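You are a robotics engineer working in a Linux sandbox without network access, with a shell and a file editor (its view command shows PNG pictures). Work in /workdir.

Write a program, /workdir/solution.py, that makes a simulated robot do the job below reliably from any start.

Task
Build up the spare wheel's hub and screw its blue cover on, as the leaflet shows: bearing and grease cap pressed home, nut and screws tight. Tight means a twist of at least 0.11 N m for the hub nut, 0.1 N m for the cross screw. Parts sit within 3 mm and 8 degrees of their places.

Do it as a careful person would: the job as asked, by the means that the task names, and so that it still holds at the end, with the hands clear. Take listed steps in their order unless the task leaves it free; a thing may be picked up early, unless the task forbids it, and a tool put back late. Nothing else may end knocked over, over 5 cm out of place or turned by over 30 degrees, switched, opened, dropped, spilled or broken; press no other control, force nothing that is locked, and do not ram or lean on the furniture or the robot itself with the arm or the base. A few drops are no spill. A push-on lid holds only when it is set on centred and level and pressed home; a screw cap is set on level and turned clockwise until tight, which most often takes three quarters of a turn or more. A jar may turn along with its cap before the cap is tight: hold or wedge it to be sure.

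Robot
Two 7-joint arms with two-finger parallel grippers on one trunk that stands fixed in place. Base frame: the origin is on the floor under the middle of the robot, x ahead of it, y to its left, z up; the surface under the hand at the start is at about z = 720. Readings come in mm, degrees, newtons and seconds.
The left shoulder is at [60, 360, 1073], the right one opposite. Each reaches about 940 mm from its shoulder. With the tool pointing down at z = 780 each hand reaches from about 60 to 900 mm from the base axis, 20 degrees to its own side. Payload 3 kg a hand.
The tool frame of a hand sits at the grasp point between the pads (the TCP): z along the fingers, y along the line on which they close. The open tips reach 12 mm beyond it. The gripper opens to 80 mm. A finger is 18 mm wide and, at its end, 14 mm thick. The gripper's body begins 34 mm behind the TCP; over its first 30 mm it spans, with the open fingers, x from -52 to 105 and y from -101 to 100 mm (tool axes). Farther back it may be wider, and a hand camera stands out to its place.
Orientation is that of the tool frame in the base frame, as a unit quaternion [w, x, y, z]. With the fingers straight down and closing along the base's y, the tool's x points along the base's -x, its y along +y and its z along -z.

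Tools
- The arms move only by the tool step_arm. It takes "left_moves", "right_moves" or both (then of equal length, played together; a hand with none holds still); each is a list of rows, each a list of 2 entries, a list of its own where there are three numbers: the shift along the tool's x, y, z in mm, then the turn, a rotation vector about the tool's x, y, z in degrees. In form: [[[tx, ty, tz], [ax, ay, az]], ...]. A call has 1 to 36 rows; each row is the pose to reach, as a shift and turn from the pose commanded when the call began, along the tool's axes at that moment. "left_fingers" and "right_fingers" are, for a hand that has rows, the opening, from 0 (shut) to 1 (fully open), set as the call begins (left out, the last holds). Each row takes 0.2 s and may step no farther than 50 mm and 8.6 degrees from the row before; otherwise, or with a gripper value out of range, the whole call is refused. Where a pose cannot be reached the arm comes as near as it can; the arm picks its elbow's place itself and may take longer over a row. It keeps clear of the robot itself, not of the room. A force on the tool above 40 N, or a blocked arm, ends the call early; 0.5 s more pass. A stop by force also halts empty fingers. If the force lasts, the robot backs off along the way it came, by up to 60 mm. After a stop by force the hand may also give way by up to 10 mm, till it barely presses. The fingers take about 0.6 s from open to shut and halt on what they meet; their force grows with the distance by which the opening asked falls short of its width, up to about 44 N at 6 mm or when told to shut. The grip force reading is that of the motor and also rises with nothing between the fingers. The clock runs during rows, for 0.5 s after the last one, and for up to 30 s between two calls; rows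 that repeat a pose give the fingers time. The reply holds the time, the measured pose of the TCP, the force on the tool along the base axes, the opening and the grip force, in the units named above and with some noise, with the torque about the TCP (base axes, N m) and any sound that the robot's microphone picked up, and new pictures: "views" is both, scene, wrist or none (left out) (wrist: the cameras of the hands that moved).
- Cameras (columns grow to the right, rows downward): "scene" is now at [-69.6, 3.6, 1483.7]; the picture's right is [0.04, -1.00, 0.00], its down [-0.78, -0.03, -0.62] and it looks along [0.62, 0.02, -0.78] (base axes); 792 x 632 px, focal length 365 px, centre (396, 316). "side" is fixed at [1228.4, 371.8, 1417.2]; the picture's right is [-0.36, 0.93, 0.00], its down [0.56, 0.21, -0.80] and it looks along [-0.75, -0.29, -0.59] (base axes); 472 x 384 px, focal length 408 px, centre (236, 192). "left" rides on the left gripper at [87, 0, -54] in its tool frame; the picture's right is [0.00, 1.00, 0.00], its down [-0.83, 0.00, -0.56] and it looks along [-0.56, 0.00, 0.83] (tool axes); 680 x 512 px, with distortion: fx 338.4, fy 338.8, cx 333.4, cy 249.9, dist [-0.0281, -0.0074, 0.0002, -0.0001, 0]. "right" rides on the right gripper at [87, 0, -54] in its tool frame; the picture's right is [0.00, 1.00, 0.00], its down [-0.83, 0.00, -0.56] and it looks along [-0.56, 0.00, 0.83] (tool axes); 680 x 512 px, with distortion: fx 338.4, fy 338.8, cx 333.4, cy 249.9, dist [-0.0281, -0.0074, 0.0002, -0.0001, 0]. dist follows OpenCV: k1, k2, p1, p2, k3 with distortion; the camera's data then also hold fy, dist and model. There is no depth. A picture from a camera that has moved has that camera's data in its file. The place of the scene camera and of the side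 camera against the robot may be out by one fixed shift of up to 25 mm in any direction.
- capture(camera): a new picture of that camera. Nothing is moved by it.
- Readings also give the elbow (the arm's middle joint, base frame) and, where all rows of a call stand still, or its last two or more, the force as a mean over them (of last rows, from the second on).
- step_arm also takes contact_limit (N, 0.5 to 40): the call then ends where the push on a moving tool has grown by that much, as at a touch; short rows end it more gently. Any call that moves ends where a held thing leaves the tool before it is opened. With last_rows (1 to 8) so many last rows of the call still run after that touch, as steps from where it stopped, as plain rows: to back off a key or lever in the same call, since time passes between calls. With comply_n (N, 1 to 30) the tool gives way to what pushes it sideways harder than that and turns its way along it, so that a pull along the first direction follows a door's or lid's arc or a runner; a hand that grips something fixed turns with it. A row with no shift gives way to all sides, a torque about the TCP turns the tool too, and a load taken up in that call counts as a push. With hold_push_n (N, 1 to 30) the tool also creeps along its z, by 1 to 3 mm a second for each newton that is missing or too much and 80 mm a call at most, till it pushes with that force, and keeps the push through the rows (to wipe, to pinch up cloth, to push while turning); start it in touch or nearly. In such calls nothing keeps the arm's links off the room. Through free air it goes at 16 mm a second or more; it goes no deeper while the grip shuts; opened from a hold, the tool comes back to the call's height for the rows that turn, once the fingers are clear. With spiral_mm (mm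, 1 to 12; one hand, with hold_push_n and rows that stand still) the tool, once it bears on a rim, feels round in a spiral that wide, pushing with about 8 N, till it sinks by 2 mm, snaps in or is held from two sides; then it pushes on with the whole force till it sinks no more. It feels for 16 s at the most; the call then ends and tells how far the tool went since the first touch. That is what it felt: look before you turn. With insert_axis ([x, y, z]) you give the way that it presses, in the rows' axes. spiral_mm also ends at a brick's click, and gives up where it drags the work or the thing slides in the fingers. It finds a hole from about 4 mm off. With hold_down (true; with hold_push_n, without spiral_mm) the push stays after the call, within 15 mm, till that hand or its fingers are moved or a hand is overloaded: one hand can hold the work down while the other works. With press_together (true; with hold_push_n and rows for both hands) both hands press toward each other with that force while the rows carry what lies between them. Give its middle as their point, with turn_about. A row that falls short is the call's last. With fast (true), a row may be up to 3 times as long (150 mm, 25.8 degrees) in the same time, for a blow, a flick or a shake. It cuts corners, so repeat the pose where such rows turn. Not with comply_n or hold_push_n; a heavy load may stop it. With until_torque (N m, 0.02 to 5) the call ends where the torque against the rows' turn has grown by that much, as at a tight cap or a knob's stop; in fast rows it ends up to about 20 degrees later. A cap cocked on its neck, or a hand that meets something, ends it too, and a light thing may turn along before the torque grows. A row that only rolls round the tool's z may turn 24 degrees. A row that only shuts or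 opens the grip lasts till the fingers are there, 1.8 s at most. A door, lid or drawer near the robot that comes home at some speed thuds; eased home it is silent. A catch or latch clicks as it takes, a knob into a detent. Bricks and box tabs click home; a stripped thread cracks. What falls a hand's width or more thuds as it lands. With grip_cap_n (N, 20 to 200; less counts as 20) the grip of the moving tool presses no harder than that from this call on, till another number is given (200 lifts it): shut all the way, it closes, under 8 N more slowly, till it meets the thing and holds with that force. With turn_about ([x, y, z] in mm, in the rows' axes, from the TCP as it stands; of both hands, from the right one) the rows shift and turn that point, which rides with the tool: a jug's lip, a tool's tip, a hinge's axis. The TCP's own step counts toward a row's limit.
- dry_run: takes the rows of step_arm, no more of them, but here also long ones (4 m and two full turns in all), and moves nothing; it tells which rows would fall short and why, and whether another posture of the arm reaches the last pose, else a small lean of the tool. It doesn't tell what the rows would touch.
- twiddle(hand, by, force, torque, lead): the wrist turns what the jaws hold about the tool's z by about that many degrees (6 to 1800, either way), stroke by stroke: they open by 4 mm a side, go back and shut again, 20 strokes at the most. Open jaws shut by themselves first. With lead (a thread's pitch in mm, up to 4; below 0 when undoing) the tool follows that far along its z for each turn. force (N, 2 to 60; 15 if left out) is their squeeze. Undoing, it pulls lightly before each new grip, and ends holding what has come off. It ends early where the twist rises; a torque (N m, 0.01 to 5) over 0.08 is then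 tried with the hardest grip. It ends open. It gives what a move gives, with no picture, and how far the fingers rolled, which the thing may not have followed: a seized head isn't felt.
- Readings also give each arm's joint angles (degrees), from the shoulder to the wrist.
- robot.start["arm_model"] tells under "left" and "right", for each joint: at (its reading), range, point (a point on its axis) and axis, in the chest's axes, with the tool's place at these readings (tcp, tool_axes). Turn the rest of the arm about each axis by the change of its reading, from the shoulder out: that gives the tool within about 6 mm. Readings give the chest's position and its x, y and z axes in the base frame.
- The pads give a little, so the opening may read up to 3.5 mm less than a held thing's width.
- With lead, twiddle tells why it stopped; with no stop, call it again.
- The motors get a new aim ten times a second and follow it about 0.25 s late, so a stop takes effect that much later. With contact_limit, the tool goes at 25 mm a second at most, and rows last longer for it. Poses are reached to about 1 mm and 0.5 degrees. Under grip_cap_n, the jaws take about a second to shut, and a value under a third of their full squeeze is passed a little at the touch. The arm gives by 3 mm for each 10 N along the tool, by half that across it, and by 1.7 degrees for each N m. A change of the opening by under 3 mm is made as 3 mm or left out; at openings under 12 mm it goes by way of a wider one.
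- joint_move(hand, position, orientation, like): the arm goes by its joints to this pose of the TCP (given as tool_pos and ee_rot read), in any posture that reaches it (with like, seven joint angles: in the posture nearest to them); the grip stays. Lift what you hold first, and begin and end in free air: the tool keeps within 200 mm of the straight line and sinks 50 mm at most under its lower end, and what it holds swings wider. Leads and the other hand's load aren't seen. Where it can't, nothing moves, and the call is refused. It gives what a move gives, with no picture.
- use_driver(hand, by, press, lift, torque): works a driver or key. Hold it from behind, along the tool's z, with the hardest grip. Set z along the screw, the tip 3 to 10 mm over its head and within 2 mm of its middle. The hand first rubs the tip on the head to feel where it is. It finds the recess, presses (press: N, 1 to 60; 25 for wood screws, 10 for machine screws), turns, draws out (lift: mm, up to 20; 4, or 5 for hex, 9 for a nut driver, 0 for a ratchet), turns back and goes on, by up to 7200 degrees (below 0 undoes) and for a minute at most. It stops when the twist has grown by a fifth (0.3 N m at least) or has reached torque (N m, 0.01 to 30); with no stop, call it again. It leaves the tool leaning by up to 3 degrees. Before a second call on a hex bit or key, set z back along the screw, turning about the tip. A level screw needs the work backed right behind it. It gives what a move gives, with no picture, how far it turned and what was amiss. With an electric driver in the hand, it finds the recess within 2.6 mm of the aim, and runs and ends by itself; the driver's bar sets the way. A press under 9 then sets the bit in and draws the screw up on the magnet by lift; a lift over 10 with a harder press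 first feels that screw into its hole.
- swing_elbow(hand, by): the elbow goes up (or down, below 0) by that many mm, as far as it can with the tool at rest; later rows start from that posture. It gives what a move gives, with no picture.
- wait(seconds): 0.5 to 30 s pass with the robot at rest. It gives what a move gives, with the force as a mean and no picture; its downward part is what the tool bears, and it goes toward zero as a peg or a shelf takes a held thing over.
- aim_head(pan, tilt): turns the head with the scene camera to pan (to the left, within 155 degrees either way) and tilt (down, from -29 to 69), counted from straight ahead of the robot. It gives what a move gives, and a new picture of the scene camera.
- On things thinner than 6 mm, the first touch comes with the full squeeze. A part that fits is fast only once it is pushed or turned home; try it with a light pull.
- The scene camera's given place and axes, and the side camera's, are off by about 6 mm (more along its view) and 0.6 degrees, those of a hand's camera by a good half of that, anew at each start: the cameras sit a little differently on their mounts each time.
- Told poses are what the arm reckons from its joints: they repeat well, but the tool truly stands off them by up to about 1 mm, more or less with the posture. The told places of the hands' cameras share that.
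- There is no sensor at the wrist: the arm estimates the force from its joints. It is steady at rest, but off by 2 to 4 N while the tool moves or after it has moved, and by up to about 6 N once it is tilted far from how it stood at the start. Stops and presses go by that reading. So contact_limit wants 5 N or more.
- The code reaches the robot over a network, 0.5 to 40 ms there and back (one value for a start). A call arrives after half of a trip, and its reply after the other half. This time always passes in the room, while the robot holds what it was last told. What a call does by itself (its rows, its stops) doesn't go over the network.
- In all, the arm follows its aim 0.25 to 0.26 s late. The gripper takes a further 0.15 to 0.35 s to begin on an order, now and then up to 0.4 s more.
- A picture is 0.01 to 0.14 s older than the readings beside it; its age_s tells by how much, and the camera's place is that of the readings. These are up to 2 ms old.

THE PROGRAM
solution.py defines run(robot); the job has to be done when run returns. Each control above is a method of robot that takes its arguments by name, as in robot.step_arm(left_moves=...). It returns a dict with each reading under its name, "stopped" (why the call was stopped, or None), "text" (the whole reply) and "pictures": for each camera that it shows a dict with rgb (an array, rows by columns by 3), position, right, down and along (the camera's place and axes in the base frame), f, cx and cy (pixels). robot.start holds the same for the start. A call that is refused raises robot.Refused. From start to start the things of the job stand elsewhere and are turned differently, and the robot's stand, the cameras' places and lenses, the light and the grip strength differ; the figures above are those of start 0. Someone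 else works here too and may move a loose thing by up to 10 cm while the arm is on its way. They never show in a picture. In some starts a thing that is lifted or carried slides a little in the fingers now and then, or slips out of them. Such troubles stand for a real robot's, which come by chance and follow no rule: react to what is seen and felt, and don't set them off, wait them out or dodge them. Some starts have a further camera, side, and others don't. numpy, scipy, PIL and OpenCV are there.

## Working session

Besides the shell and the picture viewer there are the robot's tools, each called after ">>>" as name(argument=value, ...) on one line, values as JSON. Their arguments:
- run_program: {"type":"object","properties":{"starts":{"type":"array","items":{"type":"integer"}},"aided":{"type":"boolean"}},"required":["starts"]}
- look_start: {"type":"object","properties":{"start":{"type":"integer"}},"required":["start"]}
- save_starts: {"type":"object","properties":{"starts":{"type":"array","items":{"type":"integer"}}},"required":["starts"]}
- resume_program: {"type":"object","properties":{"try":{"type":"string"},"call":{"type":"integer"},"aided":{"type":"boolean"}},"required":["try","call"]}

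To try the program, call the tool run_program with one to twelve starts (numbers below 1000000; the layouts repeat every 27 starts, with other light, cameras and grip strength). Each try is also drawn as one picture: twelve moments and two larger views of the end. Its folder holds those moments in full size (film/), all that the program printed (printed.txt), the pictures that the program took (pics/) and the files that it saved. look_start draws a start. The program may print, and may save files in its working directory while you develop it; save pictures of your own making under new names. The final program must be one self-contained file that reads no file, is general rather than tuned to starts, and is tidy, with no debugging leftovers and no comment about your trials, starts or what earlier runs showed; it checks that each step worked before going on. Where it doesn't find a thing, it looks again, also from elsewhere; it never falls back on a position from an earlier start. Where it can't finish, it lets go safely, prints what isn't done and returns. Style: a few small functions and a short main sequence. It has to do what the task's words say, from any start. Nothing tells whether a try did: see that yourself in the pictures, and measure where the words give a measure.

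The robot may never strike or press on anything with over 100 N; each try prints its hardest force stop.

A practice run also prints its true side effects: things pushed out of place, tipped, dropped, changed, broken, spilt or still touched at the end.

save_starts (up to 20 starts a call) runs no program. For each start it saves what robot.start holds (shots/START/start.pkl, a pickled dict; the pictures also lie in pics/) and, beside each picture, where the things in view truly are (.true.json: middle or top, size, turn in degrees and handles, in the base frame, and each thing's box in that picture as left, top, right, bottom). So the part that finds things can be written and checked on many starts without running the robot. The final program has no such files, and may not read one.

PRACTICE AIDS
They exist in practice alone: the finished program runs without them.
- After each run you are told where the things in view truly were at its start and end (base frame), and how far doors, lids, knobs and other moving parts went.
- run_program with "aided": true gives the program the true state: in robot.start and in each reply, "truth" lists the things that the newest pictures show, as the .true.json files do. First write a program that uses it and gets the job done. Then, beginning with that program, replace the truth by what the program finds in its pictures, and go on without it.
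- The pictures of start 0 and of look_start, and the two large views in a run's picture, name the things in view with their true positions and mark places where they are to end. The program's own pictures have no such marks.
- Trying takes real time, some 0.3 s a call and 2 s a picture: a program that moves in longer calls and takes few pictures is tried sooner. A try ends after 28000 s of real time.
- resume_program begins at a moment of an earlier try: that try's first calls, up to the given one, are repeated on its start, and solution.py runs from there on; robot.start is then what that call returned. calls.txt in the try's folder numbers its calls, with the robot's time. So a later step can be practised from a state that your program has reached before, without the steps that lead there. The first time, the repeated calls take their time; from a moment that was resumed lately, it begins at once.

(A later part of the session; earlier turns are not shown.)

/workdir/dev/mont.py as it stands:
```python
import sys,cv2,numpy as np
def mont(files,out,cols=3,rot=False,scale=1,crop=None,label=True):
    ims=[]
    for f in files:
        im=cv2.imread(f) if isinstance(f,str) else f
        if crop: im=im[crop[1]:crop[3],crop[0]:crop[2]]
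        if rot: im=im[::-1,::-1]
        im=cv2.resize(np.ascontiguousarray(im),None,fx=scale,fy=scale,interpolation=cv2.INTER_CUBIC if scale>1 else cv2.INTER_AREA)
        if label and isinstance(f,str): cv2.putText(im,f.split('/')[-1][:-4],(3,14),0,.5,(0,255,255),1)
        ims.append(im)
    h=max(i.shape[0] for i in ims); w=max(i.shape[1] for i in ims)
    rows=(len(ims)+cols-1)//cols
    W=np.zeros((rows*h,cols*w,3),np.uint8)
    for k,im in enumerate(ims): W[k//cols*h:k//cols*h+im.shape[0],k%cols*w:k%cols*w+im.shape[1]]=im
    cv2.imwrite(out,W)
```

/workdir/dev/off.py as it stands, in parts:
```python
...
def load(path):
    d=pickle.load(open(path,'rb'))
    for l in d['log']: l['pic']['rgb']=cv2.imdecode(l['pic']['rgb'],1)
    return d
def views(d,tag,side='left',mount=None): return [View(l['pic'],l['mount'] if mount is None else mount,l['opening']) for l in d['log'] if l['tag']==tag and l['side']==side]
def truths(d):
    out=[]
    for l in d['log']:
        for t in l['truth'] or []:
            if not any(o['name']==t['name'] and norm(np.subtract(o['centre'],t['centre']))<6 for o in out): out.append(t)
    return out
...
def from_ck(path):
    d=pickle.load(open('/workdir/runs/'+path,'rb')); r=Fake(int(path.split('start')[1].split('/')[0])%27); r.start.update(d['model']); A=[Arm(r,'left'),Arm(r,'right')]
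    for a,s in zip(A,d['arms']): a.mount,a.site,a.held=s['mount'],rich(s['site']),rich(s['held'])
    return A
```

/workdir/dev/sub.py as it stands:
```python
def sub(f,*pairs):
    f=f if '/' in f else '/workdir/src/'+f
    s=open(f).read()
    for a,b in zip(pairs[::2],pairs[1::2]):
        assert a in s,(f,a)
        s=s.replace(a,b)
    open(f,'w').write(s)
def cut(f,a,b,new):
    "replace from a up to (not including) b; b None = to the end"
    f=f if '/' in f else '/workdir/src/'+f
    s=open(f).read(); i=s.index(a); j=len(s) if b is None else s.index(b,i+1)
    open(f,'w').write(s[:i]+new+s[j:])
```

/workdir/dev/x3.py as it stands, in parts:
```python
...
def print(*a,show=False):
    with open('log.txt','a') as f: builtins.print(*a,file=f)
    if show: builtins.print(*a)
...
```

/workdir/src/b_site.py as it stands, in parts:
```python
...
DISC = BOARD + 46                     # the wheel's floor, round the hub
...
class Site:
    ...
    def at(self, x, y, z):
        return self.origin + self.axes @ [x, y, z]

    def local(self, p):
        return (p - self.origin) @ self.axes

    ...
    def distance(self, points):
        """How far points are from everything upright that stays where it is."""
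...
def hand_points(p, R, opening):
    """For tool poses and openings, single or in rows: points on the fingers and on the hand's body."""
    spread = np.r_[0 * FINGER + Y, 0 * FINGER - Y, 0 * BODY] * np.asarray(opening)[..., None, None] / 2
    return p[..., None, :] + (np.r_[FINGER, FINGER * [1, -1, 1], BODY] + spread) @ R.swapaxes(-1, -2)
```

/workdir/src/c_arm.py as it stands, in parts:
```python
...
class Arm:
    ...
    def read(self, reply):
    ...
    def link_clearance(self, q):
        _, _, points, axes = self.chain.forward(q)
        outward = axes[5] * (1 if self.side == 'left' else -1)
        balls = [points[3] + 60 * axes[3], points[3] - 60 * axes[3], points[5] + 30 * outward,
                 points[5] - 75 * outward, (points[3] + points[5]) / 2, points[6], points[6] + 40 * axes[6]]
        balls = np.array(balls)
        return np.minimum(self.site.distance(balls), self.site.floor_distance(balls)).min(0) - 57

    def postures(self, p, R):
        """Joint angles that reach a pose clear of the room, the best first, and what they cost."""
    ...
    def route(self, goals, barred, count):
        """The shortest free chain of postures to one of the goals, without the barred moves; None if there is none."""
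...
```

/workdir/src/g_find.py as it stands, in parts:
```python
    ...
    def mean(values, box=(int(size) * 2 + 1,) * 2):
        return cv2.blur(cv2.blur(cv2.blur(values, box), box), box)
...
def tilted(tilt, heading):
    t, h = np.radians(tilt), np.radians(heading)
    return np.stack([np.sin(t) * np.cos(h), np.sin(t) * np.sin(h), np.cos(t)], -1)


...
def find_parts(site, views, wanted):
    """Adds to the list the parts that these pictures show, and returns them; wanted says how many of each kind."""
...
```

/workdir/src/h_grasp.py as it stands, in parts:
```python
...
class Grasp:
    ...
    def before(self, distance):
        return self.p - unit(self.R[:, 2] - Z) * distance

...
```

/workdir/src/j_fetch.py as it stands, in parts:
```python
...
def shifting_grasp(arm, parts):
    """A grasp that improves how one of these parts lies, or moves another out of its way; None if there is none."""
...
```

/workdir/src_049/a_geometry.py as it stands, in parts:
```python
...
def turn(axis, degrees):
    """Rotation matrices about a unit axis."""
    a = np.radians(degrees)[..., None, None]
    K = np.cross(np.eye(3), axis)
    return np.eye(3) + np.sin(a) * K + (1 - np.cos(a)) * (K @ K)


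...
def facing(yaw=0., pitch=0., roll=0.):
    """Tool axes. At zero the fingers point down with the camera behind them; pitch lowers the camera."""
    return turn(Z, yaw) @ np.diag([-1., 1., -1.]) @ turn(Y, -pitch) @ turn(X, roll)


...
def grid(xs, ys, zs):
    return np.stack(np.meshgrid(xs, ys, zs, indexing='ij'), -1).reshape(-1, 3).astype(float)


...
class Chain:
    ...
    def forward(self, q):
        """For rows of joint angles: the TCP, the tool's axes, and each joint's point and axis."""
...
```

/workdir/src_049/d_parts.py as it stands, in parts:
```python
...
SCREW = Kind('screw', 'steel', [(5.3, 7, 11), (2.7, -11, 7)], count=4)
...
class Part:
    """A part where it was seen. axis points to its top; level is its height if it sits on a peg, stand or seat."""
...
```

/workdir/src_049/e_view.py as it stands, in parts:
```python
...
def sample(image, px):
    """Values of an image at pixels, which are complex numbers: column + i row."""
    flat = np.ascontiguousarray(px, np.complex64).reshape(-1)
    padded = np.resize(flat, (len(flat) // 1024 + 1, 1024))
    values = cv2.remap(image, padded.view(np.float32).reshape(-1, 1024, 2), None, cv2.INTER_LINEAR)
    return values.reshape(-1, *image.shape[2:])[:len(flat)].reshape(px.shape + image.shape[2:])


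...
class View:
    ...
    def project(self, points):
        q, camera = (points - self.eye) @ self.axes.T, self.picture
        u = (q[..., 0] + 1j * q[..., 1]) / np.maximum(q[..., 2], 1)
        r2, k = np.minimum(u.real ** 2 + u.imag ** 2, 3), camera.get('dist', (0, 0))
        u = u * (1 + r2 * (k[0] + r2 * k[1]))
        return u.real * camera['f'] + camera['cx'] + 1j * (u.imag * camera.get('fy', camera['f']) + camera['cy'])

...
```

>>> resume_program(try="050_start0", call=86)

```text
start 0: the program ran to its end; ended at 136 s after 11 calls; force stops 0; side effects: fw spacer is still touched; picture: runs/051_start0/film.png
truly, at the start (base frame, mm): spacer middle [676.0, 323.0, 730.0], turned -28.0 degrees; dust seal middle [672.0, 513.0, 732.0], turned 8.0 degrees; axle washer middle [562.0, 345.0, 743.0], turned -90.0 degrees; rubber bush middle [559.0, 419.0, 737.0], turned -46.0 degrees; rubber bush middle [521.0, 426.0, 737.0], turned -29.0 degrees; rubber bush middle [487.0, 386.0, 737.0], turned -90.0 degrees; rubber bush middle [623.0, 382.0, 737.0], turned 146.0 degrees; blue cover middle [452.0, -300.0, 772.0], turned -90.0 degrees; ball bearing middle [721.0, 325.0, 725.0], turned 6.0 degrees; hub nut middle [603.0, 328.0, 737.0], turned 59.0 degrees; grease cap middle [562.0, 509.0, 751.0], turned -149.0 degrees; cross screw middle [510.0, 536.0, 724.0], turned 71.0 degrees; cross screw middle [662.0, 472.0, 734.0], turned 106.0 degrees; cross screw middle [404.0, 402.0, 736.0], turned -45.0 degrees; cross screw middle [432.0, 339.0, 743.0], turned -90.0 degrees; spare wheel middle [437.0, 65.0, 779.0], turned -90.0 degrees
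truly, at the end (base frame, mm): spacer middle [508.0, 296.0, 804.0], turned -109.0 degrees; dust seal middle [672.0, 513.0, 732.0], turned 8.0 degrees; axle washer middle [562.0, 345.0, 743.0], turned -90.0 degrees; rubber bush middle [559.0, 419.0, 737.0], turned -47.0 degrees; rubber bush middle [521.0, 426.0, 737.0], turned -29.0 degrees; rubber bush middle [487.0, 386.0, 737.0], turned -90.0 degrees; rubber bush middle [623.0, 382.0, 737.0], turned 146.0 degrees; blue cover middle [452.0, -300.0, 772.0], turned -90.0 degrees; ball bearing middle [437.0, 65.0, 788.0], turned 11.0 degrees; hub nut middle [603.0, 328.0, 737.0], turned 59.0 degrees; grease cap middle [562.0, 509.0, 751.0], turned -149.0 degrees; cross screw middle [510.0, 536.0, 724.0], turned 71.0 degrees; cross screw middle [662.0, 472.0, 734.0], turned 106.0 degrees; cross screw middle [404.0, 402.0, 736.0], turned -45.0 degrees; cross screw middle [432.0, 339.0, 743.0], turned -90.0 degrees; cross screwdriver middle [337.0, 390.0, 747.0], turned 90.0 degrees
time_s: 124.0
left_tool_pos: [508.7, 333.0, 777.3]
left_ee_rot: [-0.275, -0.645, 0.66, -0.269]
left_force: [-0.5, -1.2, -1.3]
left_moment: [0.02, 0.09, -0.05]
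left_opening: 18.5
left_grip_force: 43.7
left_joint angles: [-8.9, 27.1, 0.0, 134.0, 63.6, 51.3, 24.1]
left_elbow: [275.0, 393.0, 1317.1]
right_tool_pos: [396.9, -415.1, 1080.2]
right_ee_rot: [0.0, -0.002, 1.0, -0.001]
right_force: [-0.6, 0.
[508.4 333.4 787.8] [ -8.8  25.4  -0.2 134.7  62.8  51.8  25.2] stopped in row 2 (left hand): the arm was blocked; the commanded pose is now the measured one
[508.9 333.4 803.3] [ -8.6  22.9  -0.5 135.6  61.6  52.7  26.8] None
[508.5 333.3 813.2] [ -8.6  21.3  -0.7 136.2  60.9  53.2  27.9] stopped in row 2 (left hand): the arm was blocked; the commanded pose is now the measured one
[508.3 321.5 812.9] [ -7.8  21.1   0.2 136.7  62.2  52.3  28.1] None
[508.  309.3 812.8] [ -7.   20.9   1.  137.   63.3  51.5  28.4] None
[508.8 297.6 813.2] [ -6.2  20.9   1.9 137.2  64.4  50.6  28.8] None
```

View /workdir/runs/051_start0/snap_a.png

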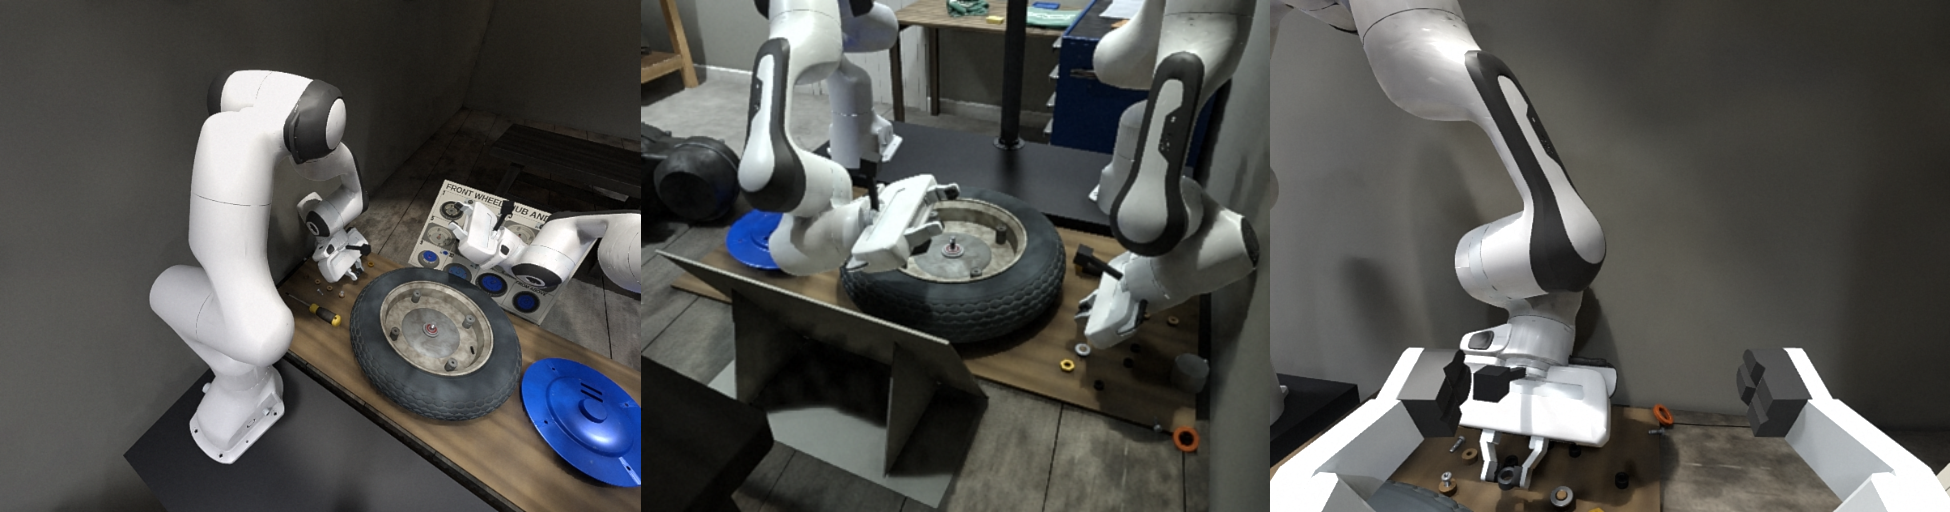

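```bash
cd /workdir; cat > /tmp/ed.py <<'EOF'
exec(open('/workdir/dev/sub.py').read())
sub('c_arm.py',"        _, _, points, axes = self.chain.forward(q)\n        outward","        p, R, points, axes = self.chain.forward(q)\n        outward",
"points[5] - 75 * outward, (points[3] + points[5]) / 2, points[6], points[6] + 40 * axes[6]]","points[5] - 88 * outward, (points[3] + points[5]) / 2, *(p - back * R[:, :, 2] for back in (90, 150, 225))]")
EOF
python /tmp/ed.py; cat > dev/q2.py <<'EOF'
exec(open('/workdir/dev/off.py').read())
L,R=from_ck('050_start7/ck_14.pkl'); S=L.site
print(L.chain.low,L.chain.high)
for x,y,z in ((337,326,748),(337,376,748),(337,476,748),(387,326,748),(363,288,845),(363,288,1010),(432,339,755),(380,400,740),(400,450,740)):
    out=[]
    for lean in (0,15,25):
        Rm=turn(Y,lean)@facing(-90); q,c=L.postures(np.array([x,y,z*1.]),Rm)
        out.append('%s %.1f'%(q[0][3:6].round(),c[0]) if len(q) else '-')
    print(x,y,z,out)
EOF
python dev/q2.py; sed -n '/DONE put screw 2/,$p' runs/050_start7/log.txt | grep -v -E "stroke|CHECK" | sed -E 's/ F \[[^]]*\] M \[[^]]*\]//; s/ +/ /g' | cut -c1-170 | head -24
```

```text
[-164.  -99. -164.    6. -164.  -33. -209.] [164.  99. 164. 174. 164. 179. 119.]
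337 326 748 ['-', '-', '-']
337 376 748 ['-', '-', '-']
337 476 748 ['[158.  86.   6.] 4.6', '-', '-']
387 326 748 ['-', '-', '-']
363 288 845 ['[170. -37.  20.] 4.1', '[162.   6.  36.] 0.9', '[155.   7.  49.] 1.1']
363 288 1010 ['[165.   1.  55.] 1.1', '[155.   3.  69.] 0.1', '[148.   5.  78.] 0.0']
432 339 755 ['-', '-', '-']
380 400 740 ['-', '-', '-']
400 450 740 ['-', '-', '-']
DONE put screw 2 in t 881.8 [([73.4, 74.4, 816.0], 0, -122.0)]
 again t 890.3 True screw(-42,404|80|1.26) err [ 0.9 -1.3 0.6]/80 1.33 1.21 [-0.5 0.4]
 grip screw sq 0 pitch 0 w 22.7 t 900.6 [393.2 615.3 745. ] op 20.9 | 
 set down screw False [ 88. 337. 747.]
 look_for ['screw'] [ 90. 340. 736.] ['screw(90,340|80|1.35) err [ 1. -0.3 0.6]/80']
 again t 929.1 True screw(90,340|80|1.35) err [1. 0.1 0.6]/80 1.01 0.00 [-0.2 0.9]
 grip screw sq 1 pitch 30 w 10.6 t 936.3 [516.9 552.8 748.1] op 9.4 | 
 set down screw True [ 2. 281. 758.]
 again t 959.3 True screw(-5,274|0|1.00) err [ 1.2 -0.2 0. ]/0 1.02 0.00 [-0.6 0.6]
 grip screw sq 1 pitch 0 w 10.6 t 964.2 [432.1 491.3 759.4] op 9.5 | 
screw in t 987.4 [365.1 139.8 836.9] op 9.4 | stopped in row 2 (left hand): the force on the tool changed by as much as was asked; the c
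DONE put screw 3 in t 1066.9 [([-73.6, -73.5, 816.0], 0, -112.0), ([73.4, 74.4, 816.0], 0, -120.0)]
 again t 1075.8 True screw(-42,373|80|1.11) err [ 0.1 -0.9 0.6]/80 1.34 1.22 [1.6 0.3]
 grip screw sq 1 pitch 0 w 10.6 t 1086.2 [394.5 597.2 745.1] op 9.4 | 
 set down screw False [ 88. 349. 747.]
 look_for ['screw'] [ 90. 340. 736.] ['screw(89,339|80|1.34) err [ 0.7 -0.6 0.6]/80']
the left arm found no way: trying again
the left arm found no way: trying again
the left arm found no way: trying again
the left arm found no way: trying again
the left arm found no way: trying again
the left arm found no way: trying again
the left arm found no way: trying again
the left arm found no way: trying again
```

```bash
cd /workdir; sed -n '/DONE seat bush 3/,$p' runs/050_start16/log.txt | grep -v -E "CHECK" | sed -E 's/ +/ /g' | cut -c1-190 | head -32
```

```text
DONE seat bush 3 t 557.9 [([73.7, -73.7, 816.0], 0, 29.0), ([72.8, 73.3, 816.0], 0, 92.0), ([-74.3, -73.6, 816.0], 0, 179.0)]
 again t 566.2 True bush(27,382|0|1.49) err [-0.7 0.6 0. ]/0 1.24 1.12 [0.5 0.9]
 grip rubber bush sq 1 pitch 0 w 16.0 t 571.2 [564.2 498.7 745.5] F [ 0.9 -1.5 0.6] M [0.11 0.13 0.01] op 10.2 | 
bush t 583.3 [464.1 189.2 826.2] F [ 0. -1.7 -1. ] M [ 0.14 -0.03 -0.02] op 10.2 | stopped in row 10 (left hand): the force on the tool changed by as much as was asked; the 
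DONE seat bush 4 t 586.0 [([-74.2, 73.4, 816.0], 0, -47.0), ([73.7, -73.7, 816.0], 0, 29.0), ([72.8, 73.3, 816.0], 0, 92.0), ([-74.3, -73.6, 816.0], 0, 179.0)]
 cover [ 551.33 -250.06 756.68 -0.05] 0.5
 cover over [0.01 0.65 3.64] [ 0.02 -0.26 0.23]
 cover down [-0.59 0.45 -1.56] [-0.04 -0.11 0.23]
 cover [535.97 115.25 822.58 0.39] 0.5900621118012422
 cover over [-0.18 0.2 2.84] [ 0.43 0.19 -0.16]
 cover down [ 0.22 0.2 -0.66] [ 0.32 -0.04 -0.16]
 cover [537.13 115.71 822.93 -0.84] 0.593167701863354
 cover over [ 0.06 -0.63 2.94] [-0.05 0.25 0.26]
 cover down [ 0.16 0.87 -0.56] [-0. -0. 0.33]
 cover [536.65 115.78 822.23 -0.18] 0.6273291925465838
 cover over [0.14 0.32 3.35] [-0.06 0.15 0.1 ]
 cover down [ 0.44 0.52 -1.55] [ 0.11 -0.04 0.1 ]
 cover [537.7 115.35 822.74 -0.03] 0.45962732919254656
DONE fit the cover t 589.2 
 again t 723.4 True screw(-5,320|0|1.08) err [-0.7 0.4 0. ]/0 0.99 0.00 [-0.2 0.7]
 grip screw sq 1 pitch 0 w 10.6 t 730.4 [531.7 436.3 760. ] F [-0.4 -1.8 1.8] M [-0.15 -0.04 -0.04] op 9.2 | 
screw in t 743.1 [610.7 41.8 839.1] F [-0.6 -2.3 -0.3] M [ 0.05 0.15 -0.01] op 9.2 | stopped in row 13 (left hand): the force on the tool changed by as much as was asked; the 
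stroke 375 t 755.6 [610.7 41.5 837.9] F [ 0. -3. -1.9] M [ 0.1 -0.21 0.11] op 9.2 | 
stroke 590 t 766.1 [610.5 42.1 837.3] F [ 2.7 -5. 0.4] M [0.09 0.12 0.06] op 9.2 | 
stroke 804 t 776.2 [610.3 42.1 837.1] F [ 0.4 -4.2 0.8] M [ 0. -0.05 0.09] op 9.2 | 
stroke 1020 t 785.6 [611. 41.5 836.2] F [ 5.2 -3. -1. ] M [-0.01 -0.12 0.02] op 9.2 | 
stroke 1234 t 796.0 [610.7 41.5 836. ] F [ 4.8 -4.4 0.8] M [ 0.15 0.03 -0.02] op 9.2 | 
stroke 1451 t 806.1 [610.6 41.6 836.6] F [ 4.1 -0.4 3.5] M [-0.04 0.13 -0.01] op 9.2 | 
stroke 1665 t 816.0 [609.8 42.9 836.9] F [ 0. -0.8 3.7] M [-0.08 -0.09 -0.03] op 8.6 | 
stroke 1880 t 825.9 [610. 42.4 837. ] F [2.4 1.1 5.2] M [-0.12 0.06 0.02] op 8.9 | 
stroke 2095 t 835.7 [609.7 42.7 837. ] F [1.4 0.8 5.3] M [ 0.14 -0.03 -0.06] op 8.9 | 
DONE put screw 1 in t 838.4 [([72.7, -73.7, 817.0], 0, -86.0)]
```

```bash
cd /workdir; sed -n '/DONE put screw 1/,$p' runs/050_start16/log.txt | grep -v -E "CHECK" | sed -E 's/ +/ /g' | cut -c1-150 | head -8;  cat > dev/q3.py <<'EOF'
exec(open('/workdir/dev/off.py').read())
for k in sys.argv[2:]:
    d=pickle.load(open(f'/workdir/runs/{sys.argv[1]}_start{k}/data.pkl','rb')); last={}
    out=[]
    for l in d['log']:
        for t in l['truth'] or []:
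            if t['name'] in ('blue cover','spare wheel'):
                v=(*np.round(t['centre'],1).tolist(),t['tilt'],t['yaw'])
                if last.get(t['name'])!=v and t['centre'][1]>-100: out.append('%d%s%s'%(l['n'],t['name'][0],v)); 
                last[t['name']]=v
    print(k,' '.join(out).replace(', ',',')[:1100])
EOF
python dev/q3.py 050 16 3 7; grep -E "screw in" runs/050_start{0,3,4,7}/log.txt | sed -E 's/ +/ /g; s/runs.050_//' | cut -c1-170; sed -i 's/050_start7\/ck_14/050_start0\/ck_14/' dev/q2.py; python dev/q2.py
```

```text
DONE put screw 1 in t 838.4 [([72.7, -73.7, 817.0], 0, -86.0)]
 again t 847.7 True screw(144,428|80|1.11) err [-0.8 1. 0.6]/80 0.85 0.00 [1. 0.9]
 grip screw sq 1 pitch 30 w 10.6 t 854.9 [683.8 532.1 747.6] F [-1.5 -0.5 -0.2] M [-0.16 -0.26 0.07] op 9.2 | 
 set down screw True [ 1. 280. 759.]
 again t 873.6 True screw(-5,274|0|1.00) err [-1. 0.8 0. ]/0 0.87 0.00 [-0. 0.3]
 grip screw sq 1 pitch 0 w 10.6 t 881.3 [532.1 392.2 759.6] F [-1.2 -1.5 0. ] M [ 0.01 -0.03 -0.06] op 9.6 | 
the screw did not go in: trying again
 set down screw True [ -5. 276. 762.]
16 0s(537.0,115.0,779.0,0,-90.0) 48b(537.0,115.0,837.0,0,-90.0) 51b(537.0,116.0,837.0,0,-91.0) 54b(537.0,116.0,837.0,0,-90.0) 57b(538.0,115.0,837.0,0,-90.0) 61b(531.0,110.0,840.0,3,-86.0) 63b(531.0,110.0,840.0,2,-86.0) 65b(531.0,111.0,839.0,2,-87.0) 66b(532.0,111.0,839.0,2,-87.0) 68b(532.0,111.0,840.0,2,-87.0)
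3 0s(487.0,115.0,779.0,0,-90.0) 58b(486.0,115.0,837.0,0,-90.0) 61b(487.0,114.0,837.0,0,-90.0) 64b(488.0,115.0,837.0,0,-90.0) 68b(484.0,114.0,837.0,0,-89.0) 70b(486.0,113.0,837.0,0,-90.0) 73b(488.0,116.0,836.0,0,-91.0) 73s(486.0,115.0,779.0,0,-90.0)
7 0s(437.0,215.0,779.0,0,-90.0) 42b(437.0,216.0,837.0,0,-91.0) 45b(437.0,216.0,837.0,0,-90.0) 48b(437.0,215.0,837.0,0,-90.0) 51b(438.0,215.0,837.0,0,-90.0) 55b(436.0,215.0,837.0,0,-90.0) 57b(437.0,213.0,837.0,0,-90.0) 63b(438.0,216.0,836.0,0,-91.0)
start0/log.txt:screw in t 1385.0 [509.7 -6.9 839. ] F [2.5 0. 0.1] M [-0.08 0.35 0.19] op 9.6 | stopped in row 3 (left hand): the force on the tool changed by as much as 
start0/log.txt:screw in t 1572.9 [512.6 141.3 839.3] F [1.2 0.3 2.3] M [-0.06 0.36 0.08] op 9.6 | stopped in row 3 (left hand): the force on the tool changed by as much a
start3/log.txt:screw in t 974.7 [558.6 44.7 837.9] F [-1.3 -1.4 2.6] M [ 0.11 -0.18 0.02] op 9.7 | stopped in row 13 (left hand): the force on the tool changed by as much
start3/log.txt:screw in t 1111.9 [559.8 188.8 838.5] F [0.1 0.3 1.6] M [ 0.08 -0.01 0.01] op 9.2 | the left tool went since the first touch: [4.5, -0.3, -8.9] ; stopped i
start3/log.txt:screw in t 1256.3 [414.3 44.5 837.6] F [-1.6 1.5 2. ] M [-0.34 -0.12 0.14] op 9.5 | stopped in row 13 (left hand): the force on the tool changed by as much
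start4/log.txt:screw in t 809.5 [609.9 -6.3 839.2] F [ 0.7 -0.2 3.5] M [ 0.2 0.01 -0.01] op 9.4 | stopped in row 3 (left hand): the force on the tool changed by as much a
start4/log.txt:screw in t 959.5 [611.5 140.5 838.1] F [0.8 0.9 2.7] M [ 0.06 -0.07 0.29] op 9.4 | stopped in row 13 (left hand): the force on the tool changed by as much 
start7/log.txt:screw in t 680.4 [509.9 143.2 838.8] F [-1.5 0.5 -0.3] M [-0.14 -0.09 -0.03] op 9.4 | stopped in row 12 (left hand): the force on the tool changed by as mu
start7/log.txt:screw in t 797.0 [510.4 288.3 838.4] F [-1.7 -0.1 2.6] M [-0.04 -0.12 -0.02] op 9.5 | stopped in row 12 (left hand): the force on the tool changed by as mu
start7/log.txt:screw in t 987.4 [365.1 139.8 836.9] F [-0.4 1.3 2.2] M [-0.26 -0.06 0.13] op 9.4 | stopped in row 2 (left hand): the force on the tool changed by as much 
[-164.  -99. -164.    6. -164.  -33. -209.] [164.  99. 164. 174. 164. 179. 119.]
337 326 748 ['-', '-', '-']
337 376 748 ['[160.  96.   9.] 1.9', '[164.  -7.  15.] 1.1', '[158.  -3.  29.] 0.5']
337 476 748 ['[158.  86.   6.] 4.0', '[161.   2.  16.] 2.6', '[155.   3.  30.] 2.3']
387 326 748 ['-', '-', '-']
363 288 845 ['[170.  38.  21.] 4.2', '[162.   6.  37.] 0.8', '[155.   7.  49.] 0.7']
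363 288 1010 ['[165.   2.  55.] 1.1', '[155.   3.  69.] 0.1', '[148.   5.  78.] 0.0']
432 339 755 ['-', '-', '-']
380 400 740 ['[155.  83.   9.] 1.3', '[156.  -7.  18.] 0.7', '[150.  -5.  33.] 1.0']
400 450 740 ['[152.  74.  11.] 1.1', '[152.  -2.  21.] 0.7', '[145.  -5.  35.] 1.0']
```

```bash
cd /workdir; sed -i 's/for back in (90, 150, 225))/for back in (150, 225))/' src/c_arm.py; cat > dev/q4.py <<'EOF'
exec(open('/workdir/dev/off.py').read())
L,R=from_ck('050_start7/ck_15.pkl'); S=L.site
d=pickle.load(open('runs/050_start7/data.pkl','rb')); l=d['log'][-1]
L.q,L.p,L.R,L.opening=l['q'],l['p'],l['R'],l['opening']; print(L.q,S.local(L.p),L.opening)
t=[t for t in l['truth'] if t['name']=='cross screw' and t['centre'][2]<750][0]; print(t)
for h in (72,-108,-18,162):
  part=Part(SCREW,np.array(t['centre'])+[.7,-.6,.6],tilted(80,h)); S.parts=[p for p in S.parts if p.kind is not SCREW]+[part]
  g=shifting_grasp(L,[part]); p=g.before(50)
  goals=L.postures(p,g.R)[0][:31:6]
  print(h,S.local(p),g.R[:,2]*100,goals[0],S.distance(hand_points(p,g.R,L.opening)).min(),S.distance(hand_points(p,g.R,g.opening)).min(),L.route(goals,[],0) is not None)
EOF
python dev/q4.py; sed -n '/DONE seat bush 2/,$p' runs/050_start20/log.txt | grep -v -E "CHECK|REFUSED|reach in|STOP|driver|  tip|tip touch|^laid" | sed -E 's/ F \[[^]]*\] M \[[^]]*\]//; s/ +/ /g; s/rubber //g; s/np.float64//g; s/array//g' | cut -c1-230 | head -30
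```

```text
[-11.6  31.9  -2.3 116.3 -24.6  53.7 -30.2] [118.8 319.9 797. ] 20.4
{'name': 'cross screw', 'centre': [526.0, 555.0, 736.0], 'size': [11.0, 11.0, 22.0], 'yaw': -18.0, 'tilt': 80, 'foot_top_z': [728.0, 744.0]}
72 [ 92.  348.3 795.7] [  -0.   -0. -100.] [ -23.8   24.     0.4  134.2   -0.5   21.9 -131. ] 28.457777355687938 28.457777355687938 True
-108 [ 86.6 331.4 795.7] [   0.    0. -100.] [ -22.3   22.8    0.4  136.5   -0.4   20.8 -129.5] 45.31337374922896 45.31337374922896 True
-18 [112.7 332.2 796.4] [-47.6  15.5 -86.6] [ -32.5   36.1   17.6  110.4  -29.4   64.8 -194. ] 36.71696797467296 36.71696797467296 True
162 [ 65.9 347.5 796.4] [ 47.6 -15.5 -86.6] [ -31.    22.1    8.3  137.    96.7   16.5 -135.5] 14.7916075999251 14.7916075999251 True
DONE seat bush 2 t 616.3 [([72.7, -74.8, 816.0], 0, -163.0), ([72.7, 72.2, 816.0], 0, 179.0)]
RAKE [('bush', ([186., 470., 728.]), 90), ('screw', ([-20., 468., 725.]), 80), ('bush', ([-53., 469., 728.]), 90)]
 look_for ['bush'] [275. 466. 721.] ['bush(287,450|90|0.83) err [-0.4 2.5 -0. ]/90']
RAKE [('screw', ([-20., 468., 725.]), 80), ('bush', ([-53., 469., 728.]), 90)]
 look_for ['bush', 'bush', 'screw'] [274. 464. 720.] ['screw(293,438|80|1.28) err [-0.7 1.1 0.6]/80', 'bush(276,448|90|1.02) err [ 0.5 1.4 -0. ]/90', 'bush(298,446|0|0.78) err [-0.6 -0.1 -3. ]/90']
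RAKE []
RAKE []
RAKE []
RAKE []
RAKE []
RAKE []
the left arm was stopped on its way: trying again
RAKE []
RAKE []
RAKE []
RAKE []
the left arm found no way: trying again
RAKE []
RAKE []
RAKE []
RAKE []
RAKE []
RAKE []
the left arm was stopped on its way: trying again
RAKE []
RAKE []
RAKE []
RAKE []
RAKE []
RAKE []
```

```bash
cd /workdir; cat > dev/q4.py <<'EOF'
exec(open('/workdir/dev/off.py').read())
exec(open('/workdir/src_049/c_arm.py').read())
L,R=from_ck('050_start7/ck_15.pkl'); S=L.site
d=pickle.load(open('runs/050_start7/data.pkl','rb')); l=d['log'][-1]
L.q,L.p,L.R,L.opening=l['q'],l['p'],l['R'],l['opening']
print([(p.kind.name,S.local(p.centre)) for p in S.parts])
S.parts=[p for p in S.parts if p.kind is not SCREW]
V=views(d,'for')[-2:]
part=find_parts(S,V,{SCREW:1})[0]; print(part.centre,part.axis*100)
for i in range(4):
  g=shifting_grasp(L,[part]); p=g.before(50)
  goals=L.postures(p,g.R)[0][:31:6]
  print(S.local(p),g.R[:,2]*100,goals[0],S.distance(hand_points(p,g.R,L.opening)).min(),L.route(goals,[],0) is not None); S.failures.append(g)
EOF
python dev/q4.py
```

```text
[('screwdriver', array([-98.9, 311.7, 744.3])), ('screw', array([-42.9, 373.5, 736.6]))]Traceback (most recent call last):
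  File "/workdir/dev/q4.py", line 9, in <module>
    part=find_parts(S,V,{SCREW:1})[0]; print(part.centre,part.axis*100)
         ~~~~~~~~~~^^^^^^^^^^^^^^^
  File "/workdir/src/g_find.py", line 208, in find_parts
    found = [part for kind in left for part in candidates(site, views, kind, left[kind], parts)]
                                               ~~~~~~~~~~^^^^^^^^^^^^^^^^^^^^^^^^^^^^^^^^^^^^^^
  File "/workdir/src/g_find.py", line 183, in candidates
    places, rgb, seen = top_view(site, views, {CAP: 39, DRIVER: 15}.get(kind, 5))
                        ~~~~~~~~^^^^^^^^^^^^^^^^^^^^^^^^^^^^^^^^^^^^^^^^^^^^^^^^^
  File "/workdir/src/g_find.py", line 169, in top_view
    weight = worth(view, places)[..., None] ** 2
             ~~~~~^^^^^^^^^^^^^^
  File "/workdir/src/g_find.py", line 67, in worth
    light = view.lookup('light', lambda: ramp(blurred(view.log[..., 1], 5), 2.4, 4.1), px).clip(0) ** 2
            ~~~~~~~~~~~^^^^^^^^^^^^^^^^^^^^^^^^^^^^^^^^^^^^^^^^^^^^^^^^^^^^^^^^^^^^^^^^^^^
  File "/workdir/src/e_view.py", line 66, in lookup
    self.maps[key] = (make() * 100 + 128.5).clip(0, 255).astype(np.uint8)
                      ~~~~^^
  File "/workdir/src/g_find.py", line 67, in <lambda>
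    light = view.lookup('light', lambda: ramp(blurred(view.log[..., 1], 5), 2.4, 4.1), px).clip(0) ** 2
                                                      ~~~~~~~~^^^^^^^^
IndexError: index 1 is out of bounds for axis 1 with size 1
```

```bash
cd /workdir; sed -i "s|d=pickle.load(open('runs/050_start7/data.pkl','rb'))|d=load('runs/050_start7/data.pkl')|" dev/q4.py; python dev/q4.py | tail -5; tail -5 runs/050_start7/calls.txt
```

```text
[526.7 554.4 736.6] [-25.8  95.   17.4]
[ 84.4 357.9 796.7] [ 11.1 -40.8 -90.6] [ -32.5   26.1    3.1  127.9   37.9   39.  -137. ] -0.3574073096480106 True
[ 84.4 357.9 796.7] [ 11.1 -40.8 -90.6] [ -32.5   26.1    3.1  127.9   37.9   39.  -137. ] -0.3574073096480106 True
[ 84.4 357.9 796.7] [ 11.1 -40.8 -90.6] [ -32.5   26.1    3.1  127.9   37.9   39.  -137. ] -0.3574073096480106 True
[ 84.4 357.9 796.7] [ 11.1 -40.8 -90.6] [ -32.5   26.1    3.1  127.9   37.9   39.  -137. ] -0.3574073096480106 True
748 1123.6 s step_arm
749 1124.4 s step_arm
750 1125.7 s step_arm
751 1126.5 s step_arm
752 1128.0 s step_arm
```

```bash
cd /workdir; cat > dev/q5.py <<'EOF'
exec(open('/workdir/dev/off.py').read())
d=load('runs/050_start1/data.pkl')
V=views(d,'wheel'); P=[l for l in d['log'] if l['tag']=='placed']
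for l in P[-3:]: print([(t['centre'],t['tilt']) for t in l['truth'] if t['name']=='rubber bush'])
ims=[V[1].picture['rgb'],V[0].picture['rgb'],P[-1]['pic']['rgb']]
cv2.imwrite('/tmp/a.png',np.hstack([i[:,:,::-1] for i in ims]))
print([ (t['name'],t['size'],t.get('foot_top_z')) for t in truths(d) if t['name'] in ('spare wheel','wheel board','blue cover','cross screwdriver')][:4])
EOF
python dev/q5.py
```

```text
[([491.0, 503.0, 737.0], 0), ([379.0, 534.0, 725.0], 0), ([522.0, 307.0, 737.0], 0), ([719.0, 329.0, 725.0], 0)]
[([473.0, 90.0, 791.0], 90), ([379.0, 534.0, 725.0], 0), ([522.0, 307.0, 737.0], 0), ([510.0, -9.0, 816.0], 0)]
[([473.0, 90.0, 791.0], 90), ([379.0, 534.0, 725.0], 0), ([510.0, 139.0, 816.0], 0), ([510.0, -9.0, 816.0], 0)]
[('blue cover', [264.0, 264.0, 31.0], [756.0, 787.0]), ('spare wheel', [434.0, 434.0, 94.0], [732.0, 826.0]), ('wheel board', [960.0, 470.0, 36.0], [720.0, 756.0]), ('cross screwdriver', [204.0, 34.0, 31.0], [732.0, 763.0])]
```

View /tmp/a.png

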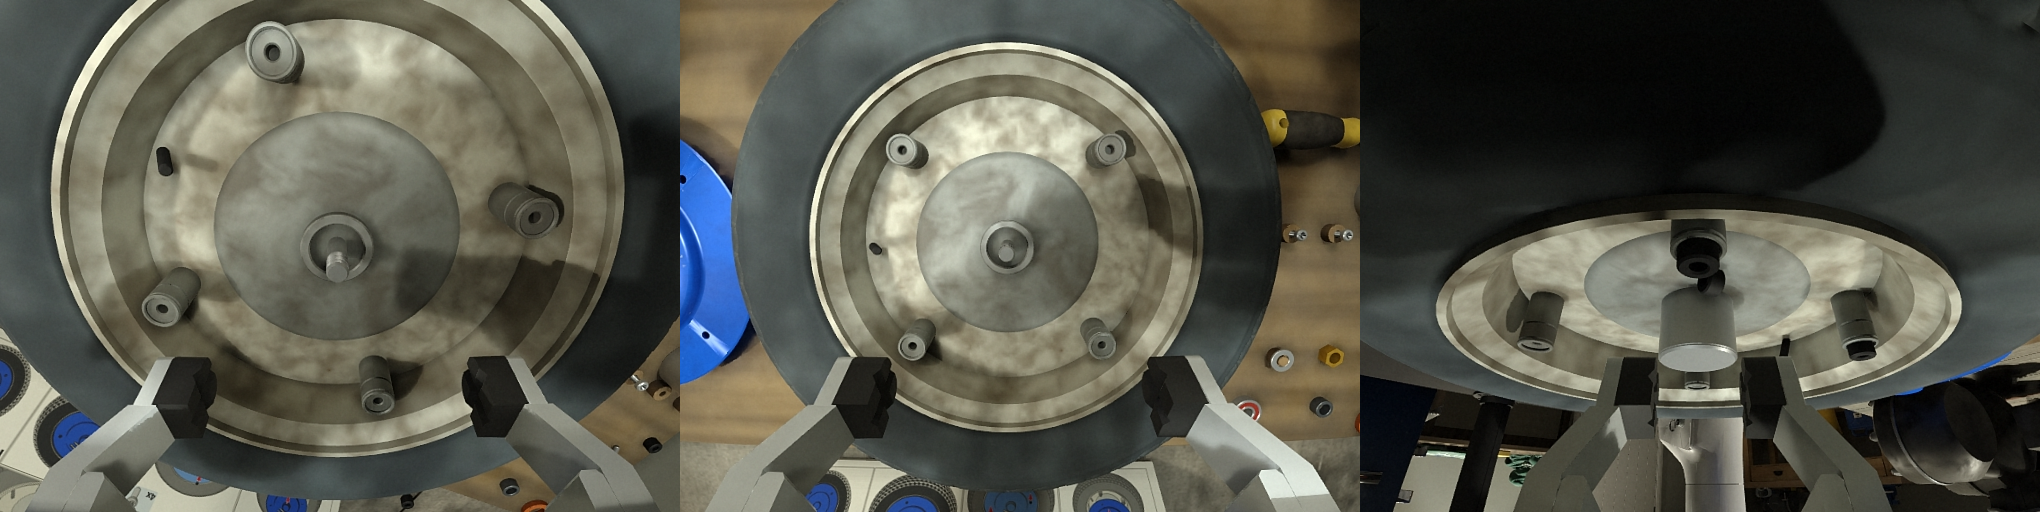

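```bash
cd /workdir; grep -hE "again.*screwdriver" runs/050_start{0,1,3,4,6,19}/log.txt | sed -E 's/ +/ /g' | cut -c1-120 | head -12; cat > dev/q6.py <<'EOF'
exec(open('/workdir/dev/off.py').read())
d=load('runs/050_start1/data.pkl'); L,R=from_ck('050_start1/ck_1.pkl'); S=L.site
V=views(d,'wheel',mount=L.mount)
P=grid(np.arange(-20,21,1.),np.arange(-122,-80,1.),np.arange(DISC,DISC+30,2.))
W=S.at(0,0,0)+P@S.axes.T
dark=np.max([sample(v.log[...,1],v.project(W))-np.median(v.log[200:300,250:400,1]) for v in V],axis=0)
print(P[dark<-.6].min(0),P[dark<-.6].max(0),P[dark<-.6].mean(0))
EOF
python dev/q6.py; sed -n '/DONE press the grease/,$p' runs/050_start19/log.txt | grep -E "look_for|survey|RAKE" | sed -E 's/ +/ /g' | cut -c1-250 | head -4;  sed -n '/DONE press the grease/,$p' runs/050_start1/log.txt | grep -E "look_for|survey|RAKE" | sed -E 's/ +/ /g' | cut -c1-250 | head -4; grep -h survey runs/050_start{1,6}/log.txt | cut -c1-420 | sed -n '1p;5,6p'
```

```text
 again t 188.8 True screwdriver(-99,311|86|1.55) err [ 1.1 -13.3 -2.7]/0 0.85 0.00 [-0.3 0.2]
 again t 349.1 True screwdriver(-99,312|86|1.55) err [ 0.8 -12.8 -2.7]/0 0.83 0.00 [-0.7 1.3]
 again t 510.8 False screwdriver(-99,312|86|1.55) err [ 2.8 -15.8 -2.7]/0 0.86 0.00 [-1.7 3.1]
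 again t 521.5 True screwdriver(-101,315|87|1.53) err [ 1. -12.7 -2.7]/0 0.81 0.00 [0.2 0.2]
 again t 476.5 True screwdriver(-99,311|87|1.55) err [ 0.4 -13.9 -2.7]/0 0.85 0.00 [0.3 0.2]
 again t 679.4 True screwdriver(-99,312|87|1.55) err [ 0.2 -13.2 -2.7]/0 0.80 0.00 [-0.6 1.9]
 again t 819.7 True screwdriver(-100,312|87|1.55) err [ -0.2 -12.4 -2.7]/0 0.78 0.00 [-1. 1.8]
 again t 962.7 True screwdriver(-100,313|87|1.55) err [ -0.7 -13.6 -2.7]/0 0.78 0.00 [-1.2 2.1]
 again t 125.2 True screwdriver(-99,311|86|1.45) err [ 0. -13.3 -2.7]/0 0.82 0.00 [-0.7 0.6]
 again t 671.8 True screwdriver(-99,311|86|1.45) err [ 0.7 -13.7 -2.7]/0 0.89 0.00 [-0.8 1.7]
 again t 516.5 True screwdriver(-99,311|87|1.48) err [ 0.8 -13.3 -2.7]/0 0.90 0.00 [0.4 0.5]
 again t 531.5 True screwdriver(-99,311|87|1.57) err [ 0.7 -13.2 -2.7]/0 0.91 0.00 [-0.1 0.5]
[  -5. -115.  778.] [  5. -96. 804.] [   0.1 -105.7  788.6]
 look_for ['bush'] [-49. 363. 737.] ['bush(32,236|0|0.97) err [-1.2 0.8 0. ]/180']
 look_for ['bush'] [ 80. 330. 737.] ['bush(80,330|0|1.64) err [ 0.1 -0.1 0. ]/0']
 look_for ['screwdriver'] [-100. 312. 744.] ['screwdriver(-102,313|86|1.61) err [ -0.6 -13.6 -2.7]/0']
 look_for ['bush'] [ 54. 439. 737.] ['bush(-116,474|90|0.80) err [-58.1 5.6 3. ]/0']
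  survey 8 t 49.4 screw(-5,274|0|1.01) screw(-5,320|0|1.06) washer(125,280|0|1.93) screwdriver(-99,311|87|1.55) cap(-40,367|0|0.92) bearing(186,252|0|1.59) seal(209,408|0|1.59) nut(124,340|0|1.45) spacer(184,340|0|1.55) bush(54,439|0|1.53) bush(85,242|0|1.44) bush(282,265|0|1.41) screw(85,408|80|1.23) screw(131,472|179|1.09)
```

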